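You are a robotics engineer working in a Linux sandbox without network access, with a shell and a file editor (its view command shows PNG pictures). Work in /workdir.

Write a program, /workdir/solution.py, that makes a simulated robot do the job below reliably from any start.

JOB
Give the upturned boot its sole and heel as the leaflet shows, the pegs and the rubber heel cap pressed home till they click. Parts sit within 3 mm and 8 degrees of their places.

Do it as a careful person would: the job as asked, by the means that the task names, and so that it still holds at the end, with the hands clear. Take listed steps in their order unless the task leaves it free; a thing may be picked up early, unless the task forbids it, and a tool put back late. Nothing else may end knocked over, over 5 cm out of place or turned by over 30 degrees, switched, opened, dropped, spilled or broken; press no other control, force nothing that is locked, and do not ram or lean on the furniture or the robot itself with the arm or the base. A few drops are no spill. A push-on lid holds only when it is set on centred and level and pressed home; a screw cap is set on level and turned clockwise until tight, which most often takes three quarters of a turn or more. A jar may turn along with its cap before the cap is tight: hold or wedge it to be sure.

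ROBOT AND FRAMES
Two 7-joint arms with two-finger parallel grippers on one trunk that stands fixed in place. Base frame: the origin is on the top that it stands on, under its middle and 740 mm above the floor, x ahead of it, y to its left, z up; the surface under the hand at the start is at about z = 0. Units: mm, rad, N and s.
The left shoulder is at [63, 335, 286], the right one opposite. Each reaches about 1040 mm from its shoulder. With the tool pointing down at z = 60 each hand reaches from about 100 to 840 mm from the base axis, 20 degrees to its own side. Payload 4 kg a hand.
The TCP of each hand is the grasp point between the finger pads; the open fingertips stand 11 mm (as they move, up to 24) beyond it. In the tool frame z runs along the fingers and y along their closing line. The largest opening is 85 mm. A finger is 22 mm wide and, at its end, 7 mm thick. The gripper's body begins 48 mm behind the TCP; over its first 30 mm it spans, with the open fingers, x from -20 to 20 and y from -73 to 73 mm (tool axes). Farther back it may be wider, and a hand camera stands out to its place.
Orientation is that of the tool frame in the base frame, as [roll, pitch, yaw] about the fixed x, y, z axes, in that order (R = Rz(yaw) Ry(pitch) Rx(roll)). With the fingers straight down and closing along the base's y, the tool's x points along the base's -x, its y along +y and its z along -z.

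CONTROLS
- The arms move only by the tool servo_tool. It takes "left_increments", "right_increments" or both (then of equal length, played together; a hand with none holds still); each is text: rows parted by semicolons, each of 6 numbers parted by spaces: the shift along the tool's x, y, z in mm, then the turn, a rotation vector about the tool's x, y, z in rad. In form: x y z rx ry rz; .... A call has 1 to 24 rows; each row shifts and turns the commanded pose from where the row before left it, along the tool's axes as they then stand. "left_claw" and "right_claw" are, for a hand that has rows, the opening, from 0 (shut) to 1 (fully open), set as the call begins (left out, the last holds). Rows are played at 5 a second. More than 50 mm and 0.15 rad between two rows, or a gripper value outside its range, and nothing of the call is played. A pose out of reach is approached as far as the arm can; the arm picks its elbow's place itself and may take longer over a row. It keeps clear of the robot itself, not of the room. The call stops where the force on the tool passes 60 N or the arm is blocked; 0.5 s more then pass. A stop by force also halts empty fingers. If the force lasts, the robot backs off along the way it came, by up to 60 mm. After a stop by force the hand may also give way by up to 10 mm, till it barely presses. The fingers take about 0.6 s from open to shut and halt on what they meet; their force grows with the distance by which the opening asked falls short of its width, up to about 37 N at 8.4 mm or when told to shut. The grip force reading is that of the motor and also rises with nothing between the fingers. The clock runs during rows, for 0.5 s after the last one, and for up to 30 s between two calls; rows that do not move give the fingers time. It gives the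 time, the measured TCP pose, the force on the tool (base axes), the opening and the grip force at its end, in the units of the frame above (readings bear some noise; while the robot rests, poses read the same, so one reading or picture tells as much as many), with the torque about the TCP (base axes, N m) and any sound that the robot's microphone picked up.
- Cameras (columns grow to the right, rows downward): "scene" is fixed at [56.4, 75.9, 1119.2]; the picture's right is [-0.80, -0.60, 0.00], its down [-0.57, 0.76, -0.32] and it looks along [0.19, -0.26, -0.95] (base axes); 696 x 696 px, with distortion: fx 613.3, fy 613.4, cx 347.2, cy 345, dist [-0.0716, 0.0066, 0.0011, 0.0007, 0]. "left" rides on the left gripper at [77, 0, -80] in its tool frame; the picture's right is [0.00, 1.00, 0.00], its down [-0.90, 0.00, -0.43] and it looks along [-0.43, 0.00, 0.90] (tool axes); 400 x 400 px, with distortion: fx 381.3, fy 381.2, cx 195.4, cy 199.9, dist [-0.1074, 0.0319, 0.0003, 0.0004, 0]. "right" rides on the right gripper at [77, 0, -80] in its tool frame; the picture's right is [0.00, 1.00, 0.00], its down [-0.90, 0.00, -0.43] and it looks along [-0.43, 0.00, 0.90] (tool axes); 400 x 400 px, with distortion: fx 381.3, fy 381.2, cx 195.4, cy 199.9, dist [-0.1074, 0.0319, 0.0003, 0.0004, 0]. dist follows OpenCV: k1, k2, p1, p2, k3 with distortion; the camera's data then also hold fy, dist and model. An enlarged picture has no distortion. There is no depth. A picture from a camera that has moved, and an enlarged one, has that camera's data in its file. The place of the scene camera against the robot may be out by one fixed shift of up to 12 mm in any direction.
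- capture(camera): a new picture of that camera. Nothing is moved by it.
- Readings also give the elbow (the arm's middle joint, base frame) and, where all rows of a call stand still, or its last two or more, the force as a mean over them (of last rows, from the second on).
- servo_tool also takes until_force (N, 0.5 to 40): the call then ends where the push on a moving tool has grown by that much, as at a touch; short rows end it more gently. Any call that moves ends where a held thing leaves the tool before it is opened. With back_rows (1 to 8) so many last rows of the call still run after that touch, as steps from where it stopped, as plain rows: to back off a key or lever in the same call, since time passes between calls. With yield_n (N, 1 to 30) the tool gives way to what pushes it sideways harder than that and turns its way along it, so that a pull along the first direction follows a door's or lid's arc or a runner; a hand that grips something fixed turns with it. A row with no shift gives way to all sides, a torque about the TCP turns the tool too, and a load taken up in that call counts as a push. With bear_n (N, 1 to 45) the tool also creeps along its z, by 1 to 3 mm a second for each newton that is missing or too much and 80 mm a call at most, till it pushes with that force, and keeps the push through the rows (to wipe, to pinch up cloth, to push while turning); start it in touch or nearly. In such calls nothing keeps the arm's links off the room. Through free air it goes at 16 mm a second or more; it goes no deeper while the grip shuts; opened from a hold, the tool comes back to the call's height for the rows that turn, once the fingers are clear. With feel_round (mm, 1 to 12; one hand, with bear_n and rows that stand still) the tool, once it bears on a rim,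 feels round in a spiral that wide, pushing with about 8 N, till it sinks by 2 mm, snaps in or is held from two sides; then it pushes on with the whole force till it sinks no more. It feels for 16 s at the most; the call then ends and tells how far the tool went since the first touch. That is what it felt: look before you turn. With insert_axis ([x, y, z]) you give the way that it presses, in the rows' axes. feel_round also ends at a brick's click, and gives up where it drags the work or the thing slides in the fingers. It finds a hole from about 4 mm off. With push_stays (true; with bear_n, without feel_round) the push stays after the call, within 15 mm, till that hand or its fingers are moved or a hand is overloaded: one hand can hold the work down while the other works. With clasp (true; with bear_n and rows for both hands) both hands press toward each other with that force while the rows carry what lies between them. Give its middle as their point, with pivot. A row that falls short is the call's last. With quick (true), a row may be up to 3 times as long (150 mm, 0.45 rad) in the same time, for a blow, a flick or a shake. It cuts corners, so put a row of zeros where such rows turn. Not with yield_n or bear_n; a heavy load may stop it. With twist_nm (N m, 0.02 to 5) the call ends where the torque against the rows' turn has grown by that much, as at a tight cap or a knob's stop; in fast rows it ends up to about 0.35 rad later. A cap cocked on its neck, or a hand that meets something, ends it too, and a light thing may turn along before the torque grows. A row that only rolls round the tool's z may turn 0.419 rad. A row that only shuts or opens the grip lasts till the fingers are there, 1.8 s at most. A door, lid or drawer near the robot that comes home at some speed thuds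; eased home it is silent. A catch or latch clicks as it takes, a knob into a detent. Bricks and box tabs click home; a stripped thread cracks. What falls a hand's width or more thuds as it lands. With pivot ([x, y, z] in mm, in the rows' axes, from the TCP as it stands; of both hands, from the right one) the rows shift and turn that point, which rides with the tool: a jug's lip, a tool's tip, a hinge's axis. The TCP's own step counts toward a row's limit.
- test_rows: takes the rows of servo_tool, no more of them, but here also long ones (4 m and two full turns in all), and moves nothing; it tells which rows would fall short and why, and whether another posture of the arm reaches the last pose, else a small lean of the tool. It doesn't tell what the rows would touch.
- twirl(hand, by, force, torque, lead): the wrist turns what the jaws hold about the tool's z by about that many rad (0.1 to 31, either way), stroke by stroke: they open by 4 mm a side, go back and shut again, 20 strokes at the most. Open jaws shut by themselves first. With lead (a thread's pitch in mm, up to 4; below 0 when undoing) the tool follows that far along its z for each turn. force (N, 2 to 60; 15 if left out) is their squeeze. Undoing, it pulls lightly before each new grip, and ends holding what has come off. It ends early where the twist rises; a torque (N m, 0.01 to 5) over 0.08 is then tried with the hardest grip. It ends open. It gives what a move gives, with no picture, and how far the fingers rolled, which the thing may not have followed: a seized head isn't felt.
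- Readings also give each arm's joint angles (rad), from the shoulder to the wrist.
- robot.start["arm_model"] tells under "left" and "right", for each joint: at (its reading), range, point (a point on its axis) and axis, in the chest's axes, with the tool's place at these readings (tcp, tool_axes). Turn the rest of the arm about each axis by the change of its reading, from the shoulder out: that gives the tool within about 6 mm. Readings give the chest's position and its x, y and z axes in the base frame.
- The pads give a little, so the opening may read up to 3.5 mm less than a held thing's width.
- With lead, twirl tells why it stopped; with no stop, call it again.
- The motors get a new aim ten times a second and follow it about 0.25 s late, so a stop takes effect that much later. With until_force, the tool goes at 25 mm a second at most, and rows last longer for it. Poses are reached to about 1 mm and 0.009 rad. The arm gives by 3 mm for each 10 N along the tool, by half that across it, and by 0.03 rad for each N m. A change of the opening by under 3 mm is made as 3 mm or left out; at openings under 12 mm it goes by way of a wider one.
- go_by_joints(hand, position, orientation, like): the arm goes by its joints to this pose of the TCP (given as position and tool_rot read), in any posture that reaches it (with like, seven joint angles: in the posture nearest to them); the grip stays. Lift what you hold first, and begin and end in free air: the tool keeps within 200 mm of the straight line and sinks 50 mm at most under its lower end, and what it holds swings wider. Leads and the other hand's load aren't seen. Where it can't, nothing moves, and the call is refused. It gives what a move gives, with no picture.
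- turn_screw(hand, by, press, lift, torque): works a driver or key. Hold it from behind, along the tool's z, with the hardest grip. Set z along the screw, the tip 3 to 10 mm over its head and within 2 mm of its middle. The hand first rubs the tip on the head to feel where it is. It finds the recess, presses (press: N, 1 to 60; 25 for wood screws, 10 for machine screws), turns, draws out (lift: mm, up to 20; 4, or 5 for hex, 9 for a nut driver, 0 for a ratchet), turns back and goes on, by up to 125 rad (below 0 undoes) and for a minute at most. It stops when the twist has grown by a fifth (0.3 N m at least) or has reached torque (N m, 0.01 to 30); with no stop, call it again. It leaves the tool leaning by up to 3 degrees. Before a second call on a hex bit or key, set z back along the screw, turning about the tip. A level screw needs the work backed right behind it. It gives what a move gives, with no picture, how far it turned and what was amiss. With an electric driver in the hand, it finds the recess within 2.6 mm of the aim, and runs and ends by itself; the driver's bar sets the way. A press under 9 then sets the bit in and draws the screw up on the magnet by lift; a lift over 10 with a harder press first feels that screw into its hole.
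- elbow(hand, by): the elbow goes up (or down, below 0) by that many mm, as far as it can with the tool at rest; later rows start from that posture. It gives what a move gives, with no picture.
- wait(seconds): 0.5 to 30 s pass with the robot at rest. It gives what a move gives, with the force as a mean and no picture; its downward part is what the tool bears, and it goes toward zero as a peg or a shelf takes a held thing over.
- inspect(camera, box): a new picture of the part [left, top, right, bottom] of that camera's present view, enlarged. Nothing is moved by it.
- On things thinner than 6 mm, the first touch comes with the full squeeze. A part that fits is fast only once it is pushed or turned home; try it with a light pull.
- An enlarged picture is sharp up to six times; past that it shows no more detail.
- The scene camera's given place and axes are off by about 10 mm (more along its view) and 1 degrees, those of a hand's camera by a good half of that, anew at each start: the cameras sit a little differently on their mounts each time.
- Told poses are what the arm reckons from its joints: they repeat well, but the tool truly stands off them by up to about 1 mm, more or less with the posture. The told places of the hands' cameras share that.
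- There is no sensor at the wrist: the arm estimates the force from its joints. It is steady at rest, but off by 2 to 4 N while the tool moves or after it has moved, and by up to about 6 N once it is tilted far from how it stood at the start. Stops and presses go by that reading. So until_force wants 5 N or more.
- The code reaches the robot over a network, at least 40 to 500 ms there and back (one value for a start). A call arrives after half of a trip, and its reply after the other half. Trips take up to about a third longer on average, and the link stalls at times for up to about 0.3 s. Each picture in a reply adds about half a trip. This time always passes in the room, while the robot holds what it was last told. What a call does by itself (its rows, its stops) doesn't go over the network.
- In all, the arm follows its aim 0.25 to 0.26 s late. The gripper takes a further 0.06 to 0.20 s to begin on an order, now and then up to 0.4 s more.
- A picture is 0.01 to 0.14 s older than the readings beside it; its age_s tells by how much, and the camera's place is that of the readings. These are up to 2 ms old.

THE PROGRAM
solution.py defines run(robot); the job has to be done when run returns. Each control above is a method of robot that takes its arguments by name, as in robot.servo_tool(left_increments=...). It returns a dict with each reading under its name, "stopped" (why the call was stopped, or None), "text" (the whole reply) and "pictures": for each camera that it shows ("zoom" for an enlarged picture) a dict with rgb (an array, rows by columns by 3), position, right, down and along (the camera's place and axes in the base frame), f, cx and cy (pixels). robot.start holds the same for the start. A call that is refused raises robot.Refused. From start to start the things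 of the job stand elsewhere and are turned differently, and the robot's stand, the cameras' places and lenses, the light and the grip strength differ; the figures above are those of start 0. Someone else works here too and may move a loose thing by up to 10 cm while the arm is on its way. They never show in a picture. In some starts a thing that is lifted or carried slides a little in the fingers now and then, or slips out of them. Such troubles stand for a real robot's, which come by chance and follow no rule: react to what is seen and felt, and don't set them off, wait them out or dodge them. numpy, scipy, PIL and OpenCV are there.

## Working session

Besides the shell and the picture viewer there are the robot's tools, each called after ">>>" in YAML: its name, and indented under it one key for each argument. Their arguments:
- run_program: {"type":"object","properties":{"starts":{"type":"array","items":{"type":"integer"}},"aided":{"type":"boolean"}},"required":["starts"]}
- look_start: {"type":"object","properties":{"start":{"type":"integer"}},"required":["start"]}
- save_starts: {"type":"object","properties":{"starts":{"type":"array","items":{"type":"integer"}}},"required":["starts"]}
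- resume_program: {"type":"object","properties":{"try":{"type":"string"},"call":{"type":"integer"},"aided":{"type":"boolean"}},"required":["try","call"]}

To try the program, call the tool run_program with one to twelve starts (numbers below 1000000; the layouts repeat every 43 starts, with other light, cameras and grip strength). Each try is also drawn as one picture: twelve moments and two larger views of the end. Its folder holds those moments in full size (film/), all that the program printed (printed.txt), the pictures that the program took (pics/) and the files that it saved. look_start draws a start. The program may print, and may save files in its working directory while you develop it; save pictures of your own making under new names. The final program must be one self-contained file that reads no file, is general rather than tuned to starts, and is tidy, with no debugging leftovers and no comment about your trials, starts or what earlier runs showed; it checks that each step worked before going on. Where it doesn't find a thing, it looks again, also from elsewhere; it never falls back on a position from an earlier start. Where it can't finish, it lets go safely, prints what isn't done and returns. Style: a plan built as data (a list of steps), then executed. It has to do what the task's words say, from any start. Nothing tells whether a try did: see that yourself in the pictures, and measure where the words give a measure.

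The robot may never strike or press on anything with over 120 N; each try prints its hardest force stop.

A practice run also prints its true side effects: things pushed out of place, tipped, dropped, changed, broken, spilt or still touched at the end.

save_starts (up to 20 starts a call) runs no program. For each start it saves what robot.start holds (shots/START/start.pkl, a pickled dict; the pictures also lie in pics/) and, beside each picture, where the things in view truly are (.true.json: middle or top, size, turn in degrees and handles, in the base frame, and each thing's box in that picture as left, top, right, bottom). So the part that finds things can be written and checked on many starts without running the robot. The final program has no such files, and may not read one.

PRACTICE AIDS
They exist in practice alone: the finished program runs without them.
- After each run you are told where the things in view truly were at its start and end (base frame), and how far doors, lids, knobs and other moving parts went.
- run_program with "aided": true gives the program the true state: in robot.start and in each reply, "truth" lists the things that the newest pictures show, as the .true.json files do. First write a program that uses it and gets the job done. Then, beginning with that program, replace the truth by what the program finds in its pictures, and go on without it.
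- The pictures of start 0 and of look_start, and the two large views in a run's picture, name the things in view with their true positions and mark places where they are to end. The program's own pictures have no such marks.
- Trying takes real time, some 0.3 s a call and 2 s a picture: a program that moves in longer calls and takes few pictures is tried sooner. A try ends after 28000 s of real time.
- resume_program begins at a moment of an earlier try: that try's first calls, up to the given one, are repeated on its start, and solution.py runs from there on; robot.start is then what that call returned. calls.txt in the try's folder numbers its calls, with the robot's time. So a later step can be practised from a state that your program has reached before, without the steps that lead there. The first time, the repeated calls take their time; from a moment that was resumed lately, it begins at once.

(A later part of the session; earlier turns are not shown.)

View /workdir/pics/a.png

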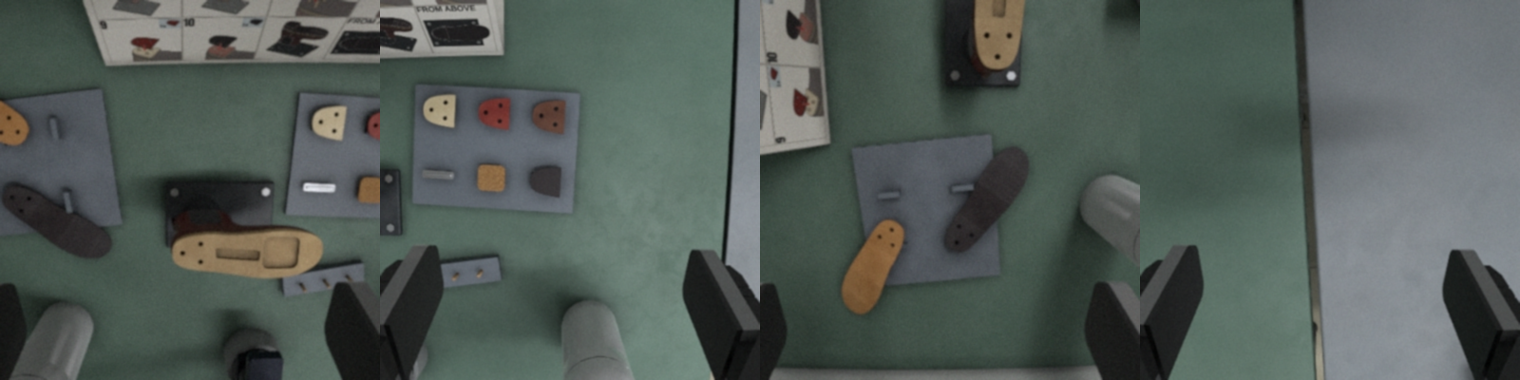

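```bash
cd /workdir && wc -l dev/p*.py && cat dev/p7_*.py
```

```text
  101 dev/p1_geometry.py
  137 dev/p2_shapes.py
  275 dev/p3_vision.py
  367 dev/p4_motion.py
  148 dev/p5_job.py
  144 dev/p6_parts.py
  462 dev/p7_steps.py
   45 dev/p8_run.py
 1679 total


# ------------------------------------------------------------------------------------------------------------- grips

# tool: the tool's pose in the part's frame; squeeze: how far the fingers are sent under the part's width.
Grip = namedtuple("Grip", "tool width pitch cost squeeze", defaults=(20.0,))
PITCHES = (0, 10, -10, 20, -20, 32, -32, 45, 60)
HOVER = 45.0            # how far the hand stands back from a part while it measures it
PLAY = 9.0              # how much wider than a part the fingers open
PAD_HALF_WIDTH = 11.0
BOARD = 10.5            # height of the boards on the table
FARTHEST_HOLD = 126.0   # from the rear hole, for putting a sole on the pegs
GIVE = 0.8              # how far the arm's aim has to go for each newton of push


def grips_at(site, yaws, width, cost=0.0, pitches=PITCHES):
    """Grips whose fingertips reach down to a site of a part, and no further."""
    grips = []
    for yaw, pitch in product(yaws, pitches):
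        shift = PAD_HALF_WIDTH * np.clip(pitch / 25, -1, 1)
        rise = (PAD_HALF_WIDTH - abs(shift)) * abs(np.sin(pitch * DEGREE))
        tool = site @ move(z=rise) @ downward(yaw * DEGREE, pitch * DEGREE) @ move(shift, 0, -fingertip(width))
        grips.append(Grip(tool, width, pitch, cost))
    return grips


def grips_across(shape, x, height, cost=0.0, yaws=(0, 180)):
    """Grips from side to side of a plate, with the fingertips at a height over its underside."""
    rim = shape.points[shape.walls > 0]
    sides = rim[np.abs(rim[:, 0] - x) < 0.7 * PAD_HALF_WIDTH, 1]
    low, middle, high = shape.arched * arch(x + np.array([-1, 0, 1]) * PAD_HALF_WIDTH)
    site = move(x, (sides.max() + sides.min()) / 2, middle + height, pitch=np.arctan2(low - high, 2 * PAD_HALF_WIDTH))
    return grips_at(site, yaws, np.ptp(sides), cost)


def grips_along(shape, height, cost=0.0):
    """Grips from end to end of a plate."""
    return grips_at(move(shape.middle[0], 0, height), (90, -90), shape.size, cost)


def peg_grips(shape, frame):
    if frame[2, 2] > 0.7:
        return grips_at(move(z=PEG_LENGTH - 14), range(0, 360, 15), 2 * PEG_RADIUS, pitches=PITCHES[:7])
    ends = [inverse(LYING) @ move(x, 0, -1.5) for x in (-12, 12)]
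    return [grip._replace(squeeze=3) for end in ends for grip in grips_at(end, (0, 180), 2 * PEG_RADIUS)]


def shank_grips(shape, _):
    return (grips_across(shape, 0, -1) + grips_along(shape, -1, 2.5)
            + grips_across(shape, -16, -1, 3) + grips_across(shape, 16, -1, 3))


def cork_grips(shape, _):
    return grips_across(shape, 0, 1.2) + grips_along(shape, 1.2)


def sole_grips(shape, _):
    """Best at the heel, with the holes between the fingers; the toe serves only to move the sole elsewhere."""
    sites = ((14, 0), (24, 0.5), (5, 1.5), (42, 3), (60, 4), (82, 4), (112, 4), (135, 6), (150, 7), (160, 8))
    return [grip for x, cost in sites for grip in grips_across(shape, x, -1.5, cost)]


def soft_sole_grips(shape, _):
    """A soft sole is held weakly, so best at its middle; far from there it needs a harder squeeze."""
    offsets = (0, -10, 10, -22, 22, -40, 38, -65, 53, 68, 78)
    return [grip._replace(squeeze=20 + max(abs(x) - 15, 0)) for x in offsets
            for grip in grips_across(shape, 82 + x, -2.5, abs(x) / 9)]


def heel_grips(shape, _):
    return grips_along(shape, 0.8) + grips_across(shape, 22, 0.8, 4)


def pad_corners(tool, width):
    return apply(tool, list(product((-PAD_HALF_WIDTH, PAD_HALF_WIDTH), (-width / 2, width / 2), [fingertip(width)])))


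def release_height(step, tool, width):
    """How far over its seat a part is let go so that the fingertips stay clear; tool is given in the seat's frame."""
    tips = pad_corners(tool, width)
    return max(step.rim + 0.6 - np.min(tips[:, 2] - step.shape.arched * arch(tips[:, 0])), 0)


def taking(bench, step, frame, grip):
    """The tool's pose for a grip on a lying part, lifted where the fingertips would meet the table or the boot."""
    tool = frame @ grip.tool
    if frame[2, 3] > SEAT_HEIGHT - 10 and step.entry > step.rim:
        return raised(tool, release_height(step, inverse(bench.room.boot @ step.seat) @ tool, grip.width))
    return raised(tool, max(-pad_corners(tool, grip.width)[:, 2].min(), 0))


def approach(tool, distance):
    """The pose from which the tool comes down to a low one."""
    return raised(backed(tool, distance), distance * max(0.9 + tool[2, 2], 0))


def crowding(room, picture, bare, tool, width):
    """A cost for what of a hand would come down low over anything but bare table, which is given as an image."""
    sides = np.outer((1, -1), width / 2 + np.array([0, 5, 10])).ravel()
    tips = apply(tool, list(product((-10, 0, 10), sides, [fingertip(width)])))
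    blocked = (tips[:, 2] < BOARD) * (1 - picture.sample(bare, (tips * [1, 1, 0] + BOARD * UP)[:, None])[0][:, 0])
    body = placed(tool, hand_balls(width)[FINGER_BALLS:])
    low = body[body[:, 2] - body[:, 3] < 0.8 * CLUTTER]
    return 6 * (blocked.sum() > 0.9) + 12 * blocked.mean() + 8 * np.any(room.free_space(low) < 20)


def workable(arm, tool, width, lift):
    """Joint angles with which an arm works at a pose and at the lifted one that it comes from, or None."""
    angles = arm.solve(tool) if tool[2, 2] < 0.2 else None
    before = None if angles is None else arm.solve(lift)
    if before is None or np.abs(angles - before).max() > 0.6:
        return None
    for frame, joints in ((tool, angles), (lift, before)):
        if arm.gaps(arm.balls(joints, width, frame, loaded=False)[PAD_BALLS:], floor=0, alone=True).min() < 1.5:
            return None
    return angles


def strain(angles):
    return 0.25 * abs(angles[6]) + abs(angles[2]) + abs(angles[4])


def seating(bench, arm, step, held, width):
    """The pose on the boot, of all that look alike, in which an arm puts a held part most handily, or None."""
    choices = []
    for twin in step.twins:
        seat, grasp = bench.boots[arm.name] @ step.seat @ twin, twin @ inverse(held)
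        height, tool = release_height(step, grasp, width), seat @ inverse(held)
        if height < step.entry + 2 and pad_corners(grasp, width)[:, 0].mean() < FARTHEST_HOLD:
            angles = workable(arm, raised(tool, height), width + PLAY, raised(tool, step.entry + 20))
            choices += [] if angles is None else [(strain(angles), seat)]
    return min(choices, key=first)[1] if choices else None


def grip_choices(step, found, frame):
    """The grips for a part at a pose, with their costs. One that is upside down is to stick out from a tilted hand."""
    for grip in step.grips(found.shape, frame):
        reach = apply(inverse(grip.tool), found.shape.inner)[:, 2].max() / found.shape.size
        yield grip.cost + abs(grip.pitch) / 8 if found.side > 0 else (60 - grip.pitch) / 4 + 6 * (1 - reach), grip


def best_grip(bench, step, frame, side, choices, limit=np.inf):
    """Of some (cost, grip), the arm and the grip that suit best for taking a part that lies at a pose, or None.

    It costs more where the part would have to be set down again, to be taken another way.
    """
    best = None
    choices = [(cost + 1.5 * (arm is not bench.active), arm, grip) for cost, grip in choices for arm in bench.arms.values()]
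    for cost, arm, grip in sorted(choices, key=first):
        tool = taking(bench, step, frame, grip)
        angles = workable(arm, tool, grip.width + PLAY, approach(tool, HOVER)) if cost < limit else None
        if angles is not None and cost + strain(angles) < limit:
            cost += strain(angles) + 6 * (side > 0 and seating(bench, arm, step, inverse(tool) @ frame, grip.width) is None)
            if cost < limit:
                best, limit = (arm, grip), cost
    return best


# ---------------------------------------------------------------------------------------------------------- handling

PROBES = [(0, 0)] + [1.4 * turn(number * np.pi / 3 * UP)[0, :2] for number in (0, 3, 1, 4, 2, 5)]
SPOTS = np.array(list(product(np.arange(-200.0, 640, 30), np.arange(-660.0, 680, 30), [0.0])))


class Fitter:
    """Carries out one step of the plan, and starts over from what it sees wherever something goes amiss."""

    def __init__(self, bench, step):
        self.bench, self.step = bench, step
        self.arm = self.grip = None
        self.found = None       # the part as it was last seen lying
        self.held = None        # its pose in the hand, while it is held
        self.misses = 0         # how often it has been brought to the boot since it was taken
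        self.places = []        # where to look for it first
        self.tumbled = False    # whether it has ever fallen, and may show either side
        self.tried = []         # where the fingertips have been sent to take it, and what it costs to try that again

    def attempt(self):
        """Takes the step as far as it goes in one handling of the part. Tells whether it is done."""
        step = self.step
        self.recover()
        if self.held is None:
            if self.arm is not None and step.push and (self.arm.clicked or step.shape is PEG and self.press()):
                return True
            found = locate(self.bench, step.shape, self.places)
            self.found = found = with_side(found) if self.tumbled else found
            self.places = [apply(found.pose, found.shape.middle)]
            if found.side > 0 and not step.push and self.in_place(found.pose):
                return True
            self.pick()
        seat = self.bring()
        if seat is None:
            self.set_down()
            return False
        step.lower(self, seat)
        self.places = [apply(seat, step.shape.middle)]
        self.let_go(raised(self.arm.aim, HOVER))
        return self.arm.clicked if step.push else self.check(seat)

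    def recover(self):
        """After a setback: finds out whether the part is still held, and takes the hand up into free air."""
        arm = self.arm
        if arm is None:
            return
        self.bench.unseen = TABLE_GRID
        if self.held is not None:
            arm.call("wait", seconds=1)
            if not self.is_gripped():
                self.held, arm.load, self.tumbled = None, NO_BALLS, True
                below = apply(arm.tool, fingertip(0) * UP) * [1, 1, 0] + 10 * UP
                boot = apply(self.bench.room.boot, (65, 0, 12))
                self.places = [boot, below][::1 if length((below - boot)[:2]) < 70 else -1]
        balls = arm.balls(arm.angles, arm.width)
        if arm.gaps(balls).min() < min(arm.gaps(balls + [0, 0, 35, 0]).min(), 5):
            arm.line(raised(arm.aim, 35), 6, until_force=15)

    def is_gripped(self):
        return max(self.grip.width - self.grip.squeeze + 1, 2.5) < self.arm.width < self.grip.width + 4

    def in_place(self, frame):
        """Whether a part with this pose sits where it belongs."""
        about = move(*self.step.shape.middle)
        for twin in self.step.twins:
            miss = gap(self.bench.boots[self.bench.active.name] @ self.step.seat @ twin @ about, frame @ about)
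            if length(miss[:2]) < 2.3 and -4 < miss[2] * twin[2, 2] < 2.2 and length(miss[3:]) < 4 * DEGREE:
                return True
        return False

    def choose_grip(self):
        """The arm and the grip for the part as it lies."""
        found, picture = self.found, self.bench.overviews[-1]
        bare, choices = np.float32(picture.table()), []
        for cost, grip in grip_choices(self.step, found, found.pose):
            tool = taking(self.bench, self.step, found.pose, grip)
            tips = apply(tool, fingertip(grip.width) * UP)
            cost += sum(more for place, axis, more in self.tried if length(tips - place) < 12 and abs(axis @ tool[:3, 1]) > 0.9)
            choices.append((cost + crowding(self.bench.room, picture, bare, tool, grip.width + PLAY), grip))
        best = best_grip(self.bench, self.step, found.pose, found.side, choices)
        if best is None:
            raise Trouble("no hand can take it where it lies")
        return best

    def pick(self):
        """Measures the part from just above, takes it and lifts it."""
        bench, step, (shape, _, frame, spread, pictures) = self.bench, self.step, self.found
        self.arm, self.grip = arm, grip = self.choose_grip()
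        arm.clicked = False
        bench.make_way(arm, frame[:3, 3], bench.room.boot[:3, 3])
        tool = taking(bench, step, frame, grip)
        self.tried.append([apply(tool, fingertip(grip.width) * UP), tool[:3, 1], 1.5])
        arm.travel(approach(tool, HOVER))
        arm.open(grip.width + PLAY)
        pictures = pictures + [arm.look(corners(shape, frame, 8))]
        found = fit(shape, pictures, frame, spread, 4, above_block if shape is PEG and frame[2, 2] > 0.7 else everywhere)
        if found.support < 0.6:
            raise Trouble("it does not lie where it was seen")
        tool = taking(bench, step, found.pose, grip)
        arm.glide(approach(tool, 24), until_force=15)
        thin = self.tumbled and step.shape in (PEG, SHANK)      # then the fingertips go down till they touch
        arm.line(raised(tool, -4 * thin), 3 - thin, until_force=8)
        if arm.tool[2, 3] - tool[2, 3] > 3 + thin:
            self.tried[-1][2] = 8
            raise Trouble("the fingers met something on their way down")
        arm.open(max(grip.width - grip.squeeze, 0))
        soft = self.is_gripped() and arm.width < grip.width - 5 and step.grips is sole_grips
        if soft or not self.is_gripped():
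            arm.open(grip.width + PLAY)
            if soft:
                self.step, self.tried = step._replace(grips=soft_sole_grips, lower=Fitter.spread), []
            raise Trouble("it yields, and has to be taken by its middle" if soft else "the fingers did not close on it")
        self.held, self.misses = inverse(arm.tool) @ found.pose, 0
        arm.load = np.c_[apply(self.held, shape.inner[::4]), np.full(len(shape.inner[::4]), 4)]
        arm.glide(raised(arm.aim, 45), 8)

    def measure(self):
        """Measures how the part sits in the fingers, where it may have slid or yielded. Tells whether it was seen."""
        arm, shape = self.arm, self.found.shape
        if shape.arched and arm.width < self.grip.width - 2.5:
            shape = shape.reshaped(arm.width / self.grip.width)
        frame, tips = arm.tool @ self.held, move(z=-fingertip(arm.width)) @ self.held @ move(*shape.middle)
        picture = arm.look(corners(shape, frame, 12))

        def off_the_pads(points):
            x, _, z = np.moveaxis(apply(self.held, points), -1, 0)
            return (np.abs(x) > PAD_HALF_WIDTH + 2) | (z > fingertip(arm.width) + 2)

        best = None
        for give in (0, 5, 12):
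            x, _, z = give * np.abs(arm.tool[2, :3])
            if shape is PEG:
                spread, keep = doubt(0.6 + x, 0.4, 0.6 + z, 0.01, 0.01, 0.01), off_the_pads
            else:
                spread, keep = doubt(1 + give, 0.5, 0.6 + 0.6 * give, 0.015, 0.03 + 0.03 * give, 0.009), everywhere
            found = fit(shape, [picture], frame, doubt_at(tips, spread), 3 + give, keep)
            best = found if best is None or found.support > max(best.support + 0.1, 0.5) else best
            if best.support > 0.8:
                break
        if best.support > 0.45:
            self.held = inverse(arm.tool) @ best.pose
        return best.support > 0.45

    def bring(self):
        """Carries the part to over its seat. Gives the seat, or None where the part has to be taken anew."""
        arm, step = self.arm, self.step
        self.misses += 1
        fit_to_go = (self.measure() or step.shape is PEG) and self.found.side > 0 and self.misses <= 2
        seat = seating(self.bench, arm, step, self.held, arm.width) if fit_to_go else None
        if seat is not None:
            arm.travel(raised(seat @ inverse(self.held), step.entry + 20))
            if not (self.measure() or step.shape is PEG and self.is_gripped()):
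                raise Trouble("it was not seen in the hand")
        return seat

    def lay(self, seat, height=0.3):
        """Lets the part down as far as the fingers allow, or to a height over its seat."""
        arm, grasp = self.arm, inverse(self.held)
        if (arm.aim @ self.held)[2, 3] - seat[2, 3] > self.step.entry + 10:
            arm.glide(raised(seat @ grasp, self.step.entry + 4), 6, until_force=8)
        arm.line(raised(seat @ grasp, max(release_height(self.step, grasp, self.grip.width), height)), 1.5, until_force=8)

    def feel_in(self, seat):
        """Tries the pegs in their holes, straight down and then a little to each side. Yields where the part sinks in."""
        arm, step, held = self.arm, self.step, self.held
        for offset in PROBES:
            place = move(*offset) @ seat
            arm.glide(raised(place @ inverse(self.held), step.entry + 3), 5, until_force=10 + 10 * any(offset))
            arm.line(raised(place @ inverse(self.held), step.entry - 7), 1.5, until_force=8)
            if not self.is_gripped() or step.shape.arched and not self.measure():
                raise Trouble("it was not seen in the hand")
            if self.depth(seat) > 2.4:
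                yield place
            if length(gap(held, self.held)[3:]) > 12 * DEGREE:
                break
        raise Trouble("the pegs did not find the holes")

    def depth(self, seat):
        return seat[2, 3] + self.step.entry - (self.arm.tool @ self.held)[2, 3]

    def thread(self, seat):
        self.lay(next(self.feel_in(seat)))

    def push(self, seat):
        """Pushes the part home till it clicks. A peg that is well in its hole may be left to the fingertips."""
        arm, step = self.arm, self.step
        for place in self.feel_in(seat):
            arm.line(raised(place @ inverse(self.held), -GIVE * step.push), 1.5, until_force=step.push)
            if arm.clicked or step.shape is PEG and self.depth(seat) > 5:
                return
            self.measure()

    def spread(self, seat):
        """A squashed sole's holes do not fit: it is let go just over the pegs, spreads, sinks, and is then squared up."""
        arm = self.arm
        self.lay(seat, self.step.entry + 0.8)
        arm.open(FULL_OPENING)
        self.lay(seat)
        arm.open(self.grip.width - 2)

    def press(self):
        """Where the peg's hole is seen filled, pushes on it with the shut fingertips. Tells whether the peg is home."""
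        mouth = self.step.seat @ move(z=PEG_DEPTH)
        arm = self.bench.view((self.bench.room.boot @ mouth)[:3, 3], 180)
        if arm is None or open_hole(arm.look(), self.bench.boots[arm.name] @ mouth):
            return False
        self.arm, top = arm, apply(self.bench.boots[arm.name] @ mouth, PEG_TOP * UP)
        tools = [move(*top) @ downward(heading(arm.aim) + yaw) @ move(0, 3.5, -fingertip(0))
                 for yaw in np.array([0, 45, -45, 90, -90, 135, -135, 180]) * DEGREE]
        tool = next((tool for tool in tools if workable(arm, tool, 0, raised(tool, HOVER)) is not None), tools[0])
        arm.travel(raised(tool, HOVER))
        arm.clicked = False
        arm.glide(raised(tool, 14), 8, opening=0, rest=3)
        arm.line(raised(tool, -GIVE * 25), 1.5, until_force=25)
        depth = tool[2, 3] - arm.tool[2, 3]
        arm.line(raised(tool, HOVER), 8)
        return arm.clicked or abs(depth) < 1.3

    def check(self, seat):
        """Tells by a picture whether the part sits where it belongs."""
        shape = self.step.shape
        found = fit(shape, [self.arm.look(corners(shape, seat, 8))], seat, doubt(1, 1, 4, 0.03, 0.03, 0.04), 3)
        return found.support > 0.7 and self.in_place(found.pose)

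    def let_go(self, retreat):
        arm = self.arm
        arm.open(max(arm.width, self.grip.width) + PLAY)
        self.held, arm.load = None, NO_BALLS
        arm.glide(retreat)

    def resting_places(self):
        """The tool's poses for leaving the held part on bare table, the best first: as it was taken or, if it is upside
        down, on its edge and leaning so that it tips over."""
        arm, room, side = self.arm, self.bench.room, self.found.side
        spots = SPOTS[(room.free_space(SPOTS) > 20) & (room.distance(SPOTS + 30 * UP) > 40)]
        pitches = [(self.grip.pitch, 20 * (side < 0))]
        for pitch in range(-90, 0, 10) if side < 0 else ():
            lean = -(downward(0, pitch * DEGREE) @ self.held)[2, 2]
            pitches += [(pitch, 14 - 12 * lean)] * int(lean > 0.25)
        choices = []
        for (pitch, cost), yaw in product(pitches, np.arange(-6, 6) * np.pi / 6):
            tool = downward(heading(arm.aim) + yaw, pitch * DEGREE)
            balls = placed(tool, np.vstack([hand_balls(self.grip.width + PLAY)[PAD_BALLS:], arm.load]))
            bottoms, part = balls[:, 2] - balls[:, 3], slice(-len(arm.load), None)
            height = max(-bottoms[part].min() - 2, 2.5 - bottoms[:part.start].min(), -pad_corners(tool, arm.width)[:, 2].min())
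            low, need = balls[bottoms + height < CLUTTER, :3], 30 + np.ptp(bottoms[part])
            space = np.minimum(room.free_space(spots[:, None] + low).min(1), need) / need
            costs = (cost + max(bottoms[part].min() + height, 0) / 6 + 0.3 * abs(yaw) - 25 * space
                     + length(spots - arm.tool[:3, 3]) / 150)
            choices += [(cost, spot_ + height * UP, tool) for cost, spot_ in zip(costs[space > 0], spots[space > 0])]
        return (move(*place) @ tool for _, place, tool in sorted(choices, key=first))

    def set_down(self):
        """Leaves the part on bare table, where it can be taken well."""
        arm, bench, shape = self.arm, self.bench, self.found.shape
        for tool in self.resting_places():
            frame = tool @ self.held
            if workable(arm, tool, self.grip.width + PLAY, raised(tool, 60)) is None:
                continue
            tips_over, choices = shape is not PEG and frame[2, 2] < 0, grip_choices(self.step, self.found, frame)
            if not tips_over and best_grip(bench, self.step, frame, self.found.side, choices, limit=6) is None:
                continue
            bench.make_way(arm, tool[:3, 3])
            if arm.route(raised(tool, 60)):
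                arm.travel(raised(tool, 60))
                arm.line(tool, 4, until_force=7)
                self.places, self.tried = [apply(frame, shape.middle) * [1, 1, 0] + 10 * UP], []
                return self.let_go(approach(arm.aim, 1.5 * HOVER))
        raise Trouble("there is no place to set it down")


# -------------------------------------------------------------------------------------------------------------- plan

# seat: the part's pose on the boot; twins: the turns that leave it looking the same; grips: gives the ways to take it;
# entry: how far over the seat it first meets the boot; rim: the height of what lies under the fingers; lower: how it is
# let down; push: the force that makes it click.
Step = namedtuple("Step", "name shape seat twins grips entry rim lower push", defaults=(0,))
HALF_TURNS = [move(), move(yaw=np.pi)]
PEG_TURNS = [move(yaw=yaw * np.pi / 12) @ end for yaw in range(24) for end in (move(), move(z=PEG_LENGTH, roll=np.pi))]


def peg_step(number):
    return Step(f"peg {number + 1}", PEG, move(*HOLES[number], -PEG_DEPTH), PEG_TURNS, peg_grips, PEG_DEPTH, PEG_DEPTH,
                Fitter.push, 15)


def layer_step(name, shape, height):
    grips = sole_grips if shape.arched else heel_grips
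    return Step(name, shape, move(z=height), [move()], grips, PEG_TOP - height, 0, Fitter.thread)


PLAN = [
    peg_step(0),
    peg_step(1),
    peg_step(2),
    Step("steel shank", SHANK, move(66.5, 0, arch(66.5), pitch=-RAMP) @ move(z=-6), HALF_TURNS, shank_grips, 8, 6, Fitter.lay),
    Step("cork filler", CORK, move(118, 3.5, arch(118) - 4), HALF_TURNS, cork_grips, 4, 4, Fitter.lay),
    layer_step("leather midsole", MIDSOLE, 0),
    layer_step("rubber outsole", OUTSOLE, 4),
    layer_step("brown heel lift", BROWN_LIFT, 8.5),
    layer_step("cream heel lift", CREAM_LIFT, 12.9),
    layer_step("red heel lift", RED_LIFT, 17.3),
    layer_step("rubber heel cap", CAP, 21.7)._replace(lower=Fitter.push, push=28),
]
```

```bash
cd /workdir && cat dev/p4_*.py dev/p8_*.py
```

```text
# -------------------------------------------------------------------------------------------------------------- room

CLUTTER = 42.0          # nothing loose on the table stands higher
LEAFLET_WIDTH, LEAFLET_DEPTH, LEAFLET_HEIGHT = 420.0, 193.0, 265.0
PAPER = Colour(0.23, 0.08, 0.7, 0.09, 0.3)


class Room:
    """The obstacles: the robot's own stand, the boot, the leaflet, and walls wherever no table top has been seen."""

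    def __init__(self, shoulders):
        self.shoulders = shoulders
        self.boot = self.leaflet = self.walls = None
        self.pegs = []
        self.table = np.array([shoulder[:2] + offset for shoulder in shoulders for offset in ([90, 90], [0, 110])] * 9)
        self.paper_edge = np.empty((0, 2))
        self.space = None

    def note(self, picture):
        """Takes in where a picture shows bare table, and where white paper borders on it."""
        table = np.uint8(picture.table())
        if table.mean() > 0.04:
            sparse = np.zeros(table.shape, bool)
            sparse[::5, ::5] = True
            bare = cv2.erode(table, np.ones((5, 5))) > 0
            border = (cv2.dilate(np.uint8(bare), np.ones((15, 15))) > 0) & (picture.likeness(PAPER) > 0.5)
            self.table = np.vstack([self.table, picture.ground(bare & sparse)[:, :2]])
            self.paper_edge = np.vstack([self.paper_edge, picture.ground(border)[:, :2]])
        cells = np.uint8(np.histogram2d(*self.table.T, [np.arange(-900, 901, 10)] * 2)[0] > 0)
        self.space = 10 * cv2.distanceTransform(cv2.morphologyEx(cells, cv2.MORPH_CLOSE, np.ones((3, 3))), cv2.DIST_L2, 3)
        if self.boot is not None:
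            ahead = heading(self.boot) + np.pi / 2
            angles = ahead + np.arange(-20, 115, 5) * DEGREE
            normals = np.c_[np.cos(angles), np.sin(angles)]
            self.leaflet = self.find_leaflet(ahead) or self.leaflet
            offsets = np.sort(self.table @ normals.T, axis=0)[-8]
            if self.leaflet is not None:
                frame, right, left = self.leaflet
                back = apply(frame, (LEAFLET_DEPTH - 20, (right + left) / 2, 0))
                offsets = np.maximum(offsets, normals @ back[:2])
            self.walls = normals, offsets

    def find_leaflet(self, ahead):
        """The frame of the leaflet's lower edge, which is the first long white edge behind the boot, and its ends."""
        lines = []
        for yaw in ahead + np.arange(-25, 26) * DEGREE:
            frame = move(*self.boot[:2, 3], yaw=yaw)
            depth, side = ((self.paper_edge - frame[:2, 3]) @ frame[:2, :2]).T
            cells = np.histogram2d(depth, side, [np.arange(100, 480, 4), np.arange(-700, 500, 10)])[0] > 0
            runs = (cells[1:] | cells[:-1]).sum(1)
            lines += [(104 + 4 * index, run, frame) for index, run in enumerate(runs) if run >= 13]
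        if not lines:
            return None
        nearest = min(line[0] for line in lines)
        depth, _, frame = max((line for line in lines if line[0] < nearest + 110), key=lambda line: line[1])
        frame = frame @ move(x=depth)
        depth, side = ((self.paper_edge - frame[:2, 3]) @ frame[:2, :2]).T
        first, middle, last = np.percentile(side[np.abs(depth) < 5], [3, 50, 97])
        depth, side = ((self.table - frame[:2, 3]) @ frame[:2, :2]).T
        beside = side[(depth > 25) & (depth < 70)]
        right = max(beside[beside < middle].max(initial=-np.inf), min(last - LEAFLET_WIDTH, first) - 10)
        left = min(beside[beside > middle].min(initial=np.inf), max(first + LEAFLET_WIDTH, last) + 10)
        return frame, right, left

    def free_space(self, points):
        """How far the bare table reaches round the places under some points."""
        cells = np.clip((points[..., :2] + 900) // 10, 0, len(self.space) - 1).astype(int)
        return self.space[cells[..., 0], cells[..., 1]]

    def boot_distance(self, points):
        if self.boot is None:
            return points[:, 2] - 200
        local = apply(inverse(self.boot), points)
        distances = [box_distance(local, (-25, -55, -150), (144, 55, -131)),
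                     box_distance(local, (-17, -32, -150), (80, 32, -1)),
                     box_distance(local, (60, -34, -45), (174, 35, 4))]
        distances += [rod_distance(local, (*hole, 0), (*hole, PEG_TOP - 2)) - PEG_RADIUS for hole in self.pegs]
        return np.min(distances, axis=0)

    def leaflet_distance(self, points):
        if self.leaflet is None:
            return points[:, 2] - LEAFLET_HEIGHT - 10
        frame, right, left = self.leaflet
        x, y, z = apply(inverse(frame), points).T
        face = (z * LEAFLET_DEPTH - x * LEAFLET_HEIGHT) / np.hypot(LEAFLET_DEPTH, LEAFLET_HEIGHT)
        return np.max([face, z - LEAFLET_HEIGHT, right - y, y - left], axis=0) - 10

    def body_distance(self, points):
        """How far points are from the boot and from the robot's own stand."""
        distances = [rod_distance(points, (0, 0, 0), (0, 0, 70)) - 55,
                     box_distance(points, (-120, -42, 80), (62, 42, 135)),
                     rod_distance(points, (0, 0, 100), (-60, 0, 1100)) - 40]
        distances += [rod_distance(points, shoulder * [1, 1, 0], shoulder) - 76 for shoulder in self.shoulders]
        return np.min(distances + [self.boot_distance(points)] * (self.boot is not None), axis=0)

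    def distance(self, points):
        """How far points are from the nearest obstacle."""
        distances = [self.body_distance(points), self.boot_distance(points), self.leaflet_distance(points)]
        if self.walls is not None:
            normals, offsets = self.walls
            distances.append((offsets - points[:, :2] @ normals.T).min(1))
        return np.min(distances, axis=0)


# -------------------------------------------------------------------------------------------------------------- arms

FULL_OPENING = 85.0
CRUISE = 270.0          # height of the TCP on longer ways
Stop = namedtuple("Stop", "tool angles")


class Trouble(Exception):
    """Something did not go as meant; the step in hand has to start over."""


class Refusal(Trouble):
    """The robot did not move."""


class Linkage:
    """The joints of one arm."""

    def __init__(self, model, chest):
        self.zero, (self.low, self.high) = np.array(model["at"]), np.array(model["range"]).T
        self.points, self.axes = np.array(model["point"]) + chest, unit(model["axis"])
        self.tool = pose(Rotation.from_matrix(np.transpose(model["tool_axes"])).as_matrix(), model["tcp"] + chest)
        self.shoulder = np.r_[self.points[0, :2], self.points[1, 2]]

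    def forward(self, angles):
        """The tool's pose, and a point on and the axis of each joint."""
        rotation, shift = np.eye(3), np.zeros(3)
        points, axes = np.empty((7, 3)), np.empty((7, 3))
        for i in range(7):
            points[i], axes[i] = rotation @ self.points[i] + shift, rotation @ self.axes[i]
            rotation = turn(axes[i] * (angles[i] - self.zero[i])) @ rotation
            shift = points[i] - rotation @ self.points[i]
        return pose(rotation, shift) @ self.tool, points, axes

    def solve(self, target):
        """Joint angles that reach a pose with the elbow up and some room left in every joint, or None."""
        wrist = target[:3, 3] - 360 * target[:3, 2] - self.shoulder
        angles = np.array([np.sign(self.axes[0, 2]) * np.arctan2(wrist[1], wrist[0]), 0.6, 0, 1.7, 0, 0.84, 0])
        tool, _, axes = self.forward(angles)
        angles[6] = np.arctan2(np.cross(tool[:3, 0], target[:3, 0]) @ axes[6], tool[:3, 0] @ target[:3, 0])
        spare = np.array([0.1, 0.1, 0.1, 0.06, 0.1, 0.08, 0.2])
        low, high, pull = self.low + spare, self.high - spare, np.array([0, 0, 1e-3, 0, 3e-4, 0, 0])
        low[3] = 0.25
        for _ in range(40):
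            angles = np.clip(angles, low, high)
            tool, points, axes = self.forward(angles)
            error = np.r_[(target[:3, 3] - tool[:3, 3]) / 300, cv2.Rodrigues(target[:3, :3] @ tool[:3, :3].T)[0][:, 0]]
            slopes = np.c_[np.cross(axes, tool[:3, 3] - points) / 300, axes].T
            stiffness, drive = slopes.T @ slopes + np.diag(pull + 2e-4), slopes.T @ error - pull * angles
            step = np.linalg.solve(stiffness, drive)
            free = ~((angles <= low) & (step < 0) | (angles >= high) & (step > 0))
            step[:] = 0
            step[free] = np.linalg.solve(stiffness[np.ix_(free, free)], drive[free])
            if np.abs(step).max() < 1e-3:
                break
            angles = angles + step * min(1, 0.4 / np.abs(step).max())
        return np.clip(angles, low, high) if length(error) < 0.006 else None


def hand_balls(width):
    """Balls (x, y, z, radius) that fill a hand at an opening: the ends of its pads, its fingers, then its body."""
    half, tip = width / 2, fingertip(width)
    balls = [(x, side * (half + 4), tip - 4, 4) for x in (-7, 0, 7) for side in (1, -1)]
    for side in (1, -1):
        balls += [(x, side * (half + 7), tip - back, 7) for x in (-5, 5) for back in (13, 24)]
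        balls += [(0, side * (half + 13), tip - 40, 17), (0, side * (32 + half / 2), -62, 21)]
    balls += [(0, 0, -72, 26), (0, 0, -112, 42), (0, 0, -160, 44), (0, 0, -210, 45), (0, 0, -260, 48)]
    balls += [(83, 0, -95, 24), (52, 0, -110, 20), (58, 25, -153, 27), (58, -25, -153, 27), (-42, 0, -97, 27)]
    return np.array(balls, float)


PAD_BALLS, FINGER_BALLS = 6, 18
NO_BALLS = np.empty((0, 4))


def placed(frame, balls):
    return np.c_[apply(frame, balls[:, :3]), balls[:, 3]]


class Arm:
    """One arm with its hand and camera."""

    def __init__(self, robot, name):
        self.robot, self.name, self.lens = robot, name, Lens()
        self.linkage = Linkage(robot.start["arm_model"][name], np.array(robot.start["chest position"]))
        self.room = self.other = None
        self.read(robot.start)
        self.aim = self.tool
        self.clicked = False            # whether something was heard to snap in, and not to pop out again
        self.load = NO_BALLS            # balls that fill what the hand carries
        self.barred = []                # joint angles that the arm has failed to reach
        self.first_view = Picture(robot.start["pictures"][name], self.lens, self.tool, self.width)
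        self.told_mount = inverse(self.tool) @ self.first_view.told

    def read(self, reply):
        def reading(key):
            return np.array(reply[f"{self.name}_{key}"])

        self.tool = pose(Rotation.from_euler("xyz", reading("tool_rot")).as_matrix(), reading("position"))
        self.angles, self.width, self.force = reading("joint angles"), float(reading("width")), reading("ft_force")

    @property
    def mount(self):
        return self.told_mount @ self.lens.error

    def balls(self, angles, width, tool=None, loaded=True):
        """Balls that fill the hand, its load and the arm."""
        reckoned, joints, _ = self.linkage.forward(angles)
        links = np.vstack([np.linspace(joints[1], joints[3], 8)[3:], np.linspace(joints[3], joints[5], 7)[1:],
                           [(2 * joints[5] + joints[6]) / 3]])
        hand = placed(reckoned if tool is None else tool, np.vstack([hand_balls(width), self.load[:len(self.load) * loaded]]))
        return np.vstack([hand, np.c_[links, np.full(len(links), 56)]])

    def gaps(self, balls, floor=CLUTTER, alone=False):
        """The gaps between each ball and the room, a level floor and, unless alone, the other arm."""
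        gaps = [self.room.distance(balls[:, :3]), balls[:, 2] - floor]
        if not alone:
            other = self.other.balls(self.other.angles, self.other.width)
            gaps.append((length(balls[:, None, :3] - other[:, :3]) - other[:, 3] - 20).min(1))
        return gaps - balls[:, 3]

    def solve(self, target):
        angles = self.linkage.solve(target)
        return None if angles is None or any(np.abs(angles - other).max() < 0.15 for other in self.barred) else angles

    def posture(self, target, margin=12):
        """Joint angles for a pose in free air, or None."""
        angles = self.solve(target)
        width = self.width if len(self.load) else FULL_OPENING
        return angles if angles is not None and self.gaps(self.balls(angles, width)).min() > margin else None

    def way_clear(self, start, end, least):
        """Whether the arm keeps some gaps while its joints go straight from one posture to another."""
        postures = np.linspace(start, end, int(np.abs(end - start)[:6].sum() / 0.06 + abs(end - start)[6] / 0.2) + 3)
        way = np.array([self.linkage.forward(angles)[0][:3, 3] for angles in postures])
        if rod_distance(way, way[0], way[-1] + 1e-3).max() > 180 or way[:, 2].min() < min(way[[0, -1], 2]) - 40:
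            return False
        return abs(end[0] - start[0]) < 1.7 and all(np.all(self.gaps(self.balls(angles, self.width)) > least)
                                                    for offset in (2, 0, 1, 3) for angles in postures[offset::4])

    def route(self, target):
        """Stops by which the arm gets to a target without touching anything, or None.

        Ways grow from both ends, first straight up and then at random, until two of them can be joined.
        """
        ends = Stop(self.aim, self.angles), Stop(target, self.solve(target))
        if ends[1].angles is None:
            return None
        least = np.minimum(np.minimum(*[self.gaps(self.balls(end.angles, self.width)) for end in ends]) - 3, 10)
        if self.way_clear(self.angles, ends[1].angles, least):
            return ends[1:]
        trees, chance = [[[end]] for end in ends], np.random.default_rng(0)
        for trial in range(160):
            own, others = trees[trial % 2], trees[1 - trial % 2]
            way = own[chance.integers(len(own)) * (trial > 5)]
            if trial < 6:
                tool = raised(way[-1].tool, max(CRUISE + 80 * (trial // 2 - 1) - way[-1].tool[2, 3], 30))
            else:
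                tool = way[-1].tool @ nudge(gap(way[-1].tool, others[0][0].tool) * chance.uniform(-0.1, 0.4))
                tool = move(*chance.normal(20 * UP, 60)) @ tool @ move(yaw=chance.normal(0, 0.5))
            stop = Stop(tool, self.solve(tool))
            if stop.angles is not None and self.way_clear(way[-1].angles, stop.angles, least):
                own.append(way + [stop])
                for other in sorted(others, key=lambda other: (len(other) > 1) * length(other[-1].angles - stop.angles))[:3]:
                    if self.way_clear(stop.angles, other[-1].angles, least):
                        return (own[-1] + other[::-1])[::1 - 2 * (trial % 2)][1:]
        return None

    def call(self, control, **arguments):
        try:
            reply = getattr(self.robot, control)(**arguments)
        except self.robot.Refused as refusal:
            raise Refusal(f"the {self.name} arm refused a move: {refusal}") from None
        self.read(reply)
        heard = str(reply.get("heard"))
        self.clicked = "snap" in heard or self.clicked and "pop" not in heard
        return reply

    def travel(self, target):
        """Goes to a pose round the obstacles: by the joints or, where that is refused, in short straight moves."""
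        route = self.route(target)
        if route is None:
            raise Trouble(f"the {self.name} arm has no free way")
        for tool, angles in route:
            try:
                reply = self.call("go_by_joints", hand=self.name, position=tool[:3, 3].tolist(),
                                  orientation=roll_pitch_yaw(tool).tolist(), like=angles.tolist())
            except Refusal:
                postures = np.linspace(self.angles, angles, int(np.abs(angles - self.angles).max() / 0.3) + 2)
                for frame in [self.linkage.forward(posture)[0] for posture in postures[1:-1]] + [tool]:
                    self.glide(frame)
                continue
            self.aim = self.tool if reply["stopped"] else tool
            if reply["stopped"]:
                raise Trouble(f"the {self.name} arm was stopped on its way: {reply['stopped']}")

    def line(self, target, step=15.0, rest=0, opening=None, **options):
        """Moves the tool straight to a pose, then rests for some rows. Gives the reply."""
        start, way = self.aim, gap(self.aim, target)
        count = int(np.ceil(max(min(length(way[:3]) / step, 24 - rest), length(way[3:]) / 0.1) - 1e-6))
        poses = [start @ nudge(way * i / count) for i in range(count)] + [target] * (1 + max(rest, count == 0))
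        rows = [" ".join(f"{value:.5f}" for value in gap(*pair)) for pair in zip(poses, poses[1:])]
        options[f"{self.name}_increments"] = ";".join(rows)
        if opening is not None:
            options[f"{self.name}_claw"] = min(opening / FULL_OPENING, 1.0)
        reply = self.call("servo_tool", **options)
        self.aim = self.tool if reply["stopped"] else target
        if "now lies on" in str(reply["stopped"]) and count:
            self.aim = start @ nudge(way * (gap(start, self.tool)[:3] @ way[:3]) / (way[:3] @ way[:3]))
        return reply

    def glide(self, target, step=15.0, **options):
        """A straight move that must meet nothing."""
        reply = self.line(target, step, **options)
        if reply["stopped"]:
            raise Trouble(f"the {self.name} hand was stopped on its way: {reply['stopped']}")
        if length(gap(self.tool, target)[:3]) > 5:
            self.barred.append(self.angles)
            raise Trouble(f"the {self.name} hand did not get where it was sent")

    def open(self, width):
        return self.line(self.aim, opening=width, rest=4)

    def look(self, points=None):
        """A picture by the hand's camera: the whole view, or enlarged round some points."""
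        balls = self.other.balls(self.other.angles, self.other.width)
        if points is not None:
            edge, local = len(self.first_view.rgb), apply(inverse(self.tool @ self.mount), points)
            pixels = np.clip(local[:, :2] / np.maximum(local[:, 2:], 1) * self.first_view.focal + self.first_view.centre, 0, edge)
            side = int(max(np.ptp(pixels, axis=0).max() + 16, edge / 6))
            if side < 0.85 * edge:
                corner = np.clip((pixels.min(0) + pixels.max(0) - side) / 2, 0, edge - side).astype(int)
                reply = self.robot.inspect(camera=self.name, box=np.r_[corner, corner + side].tolist())
                return Picture(reply["pictures"]["zoom"], self.lens, self.tool, self.width, balls)
        reply = self.robot.capture(camera=self.name)
        return Picture(reply["pictures"][self.name], self.lens, self.tool, self.width, balls)

    def viewpoint(self, point, distance, yaw, pitch):
        """The tool's pose from which the camera looks at a point."""
        rotation = downward(yaw, pitch)[:3, :3]
        return pose(rotation, point - rotation @ apply(self.mount, distance * UP))

    def sees(self, tool, point):
        eye = (tool @ self.mount)[:3, 3]
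        return self.room.distance(np.linspace(point, eye, 20)[3:]).min() > -5

    def view(self, point, distance, pitches=(20, 0, 40, -20, 55)):
        """Takes the camera to the handiest place from which it has a point in view. Tells whether there is one."""
        choices = []
        for (rank, pitch), yaw in product(enumerate(pitches), heading(self.aim) + np.arange(12) * np.pi / 6):
            tool = self.viewpoint(point, distance, yaw, pitch * DEGREE)
            angles = self.posture(tool) if self.sees(tool, point) else None
            if angles is not None:
                choices.append((np.abs(angles - self.angles).max() + 0.3 * abs(angles[6]) + 1.5 * rank, tool))
        for _, tool in sorted(choices, key=first)[:6]:
            if self.route(tool):
                self.travel(tool)
                if self.width < FULL_OPENING - 5:
                    self.open(FULL_OPENING)
                return True
        return False
ATTEMPTS = 12


def persist(name, attempt, *arguments):
    """Repeats an attempt until it tells of success."""
    for _ in range(ATTEMPTS):
        try:
            if attempt(*arguments):
                return
        except Trouble as trouble:
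            print(f"{name}: {trouble}")
    raise Trouble(f"{name} did not succeed")


def prepare(bench):
    persist("the survey of the table", bench.survey)
    for arm in bench.arms.values():
        persist(f"truing the {arm.name} camera", bench.true_camera, arm)


def execute(bench, plan):
    """Carries out the steps in their order. Gives the fitter that was at work last, and the steps that are not done."""
    for number, step in enumerate(plan):
        fitter = Fitter(bench, step)
        try:
            persist(f"fitting the {step.name}", fitter.attempt)
        except Trouble:
            return fitter, plan[number:]
        if step.shape is PEG:
            bench.room.pegs.append(step.seat[:2, 3])
    return fitter, []


def run(robot):
    bench, undone = Bench(robot), PLAN
    try:
        prepare(bench)
        fitter, undone = execute(bench, PLAN)
        fitter.recover()
        if fitter.held is not None:
            fitter.set_down()
        bench.active.line(raised(bench.active.aim, 60), until_force=10)
    except Trouble as trouble:
        print(f"Stopped: {trouble}.")
    print(f"Not done: {', '.join(step.name for step in undone)}." if undone else "The sole and the heel are fitted.")
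```

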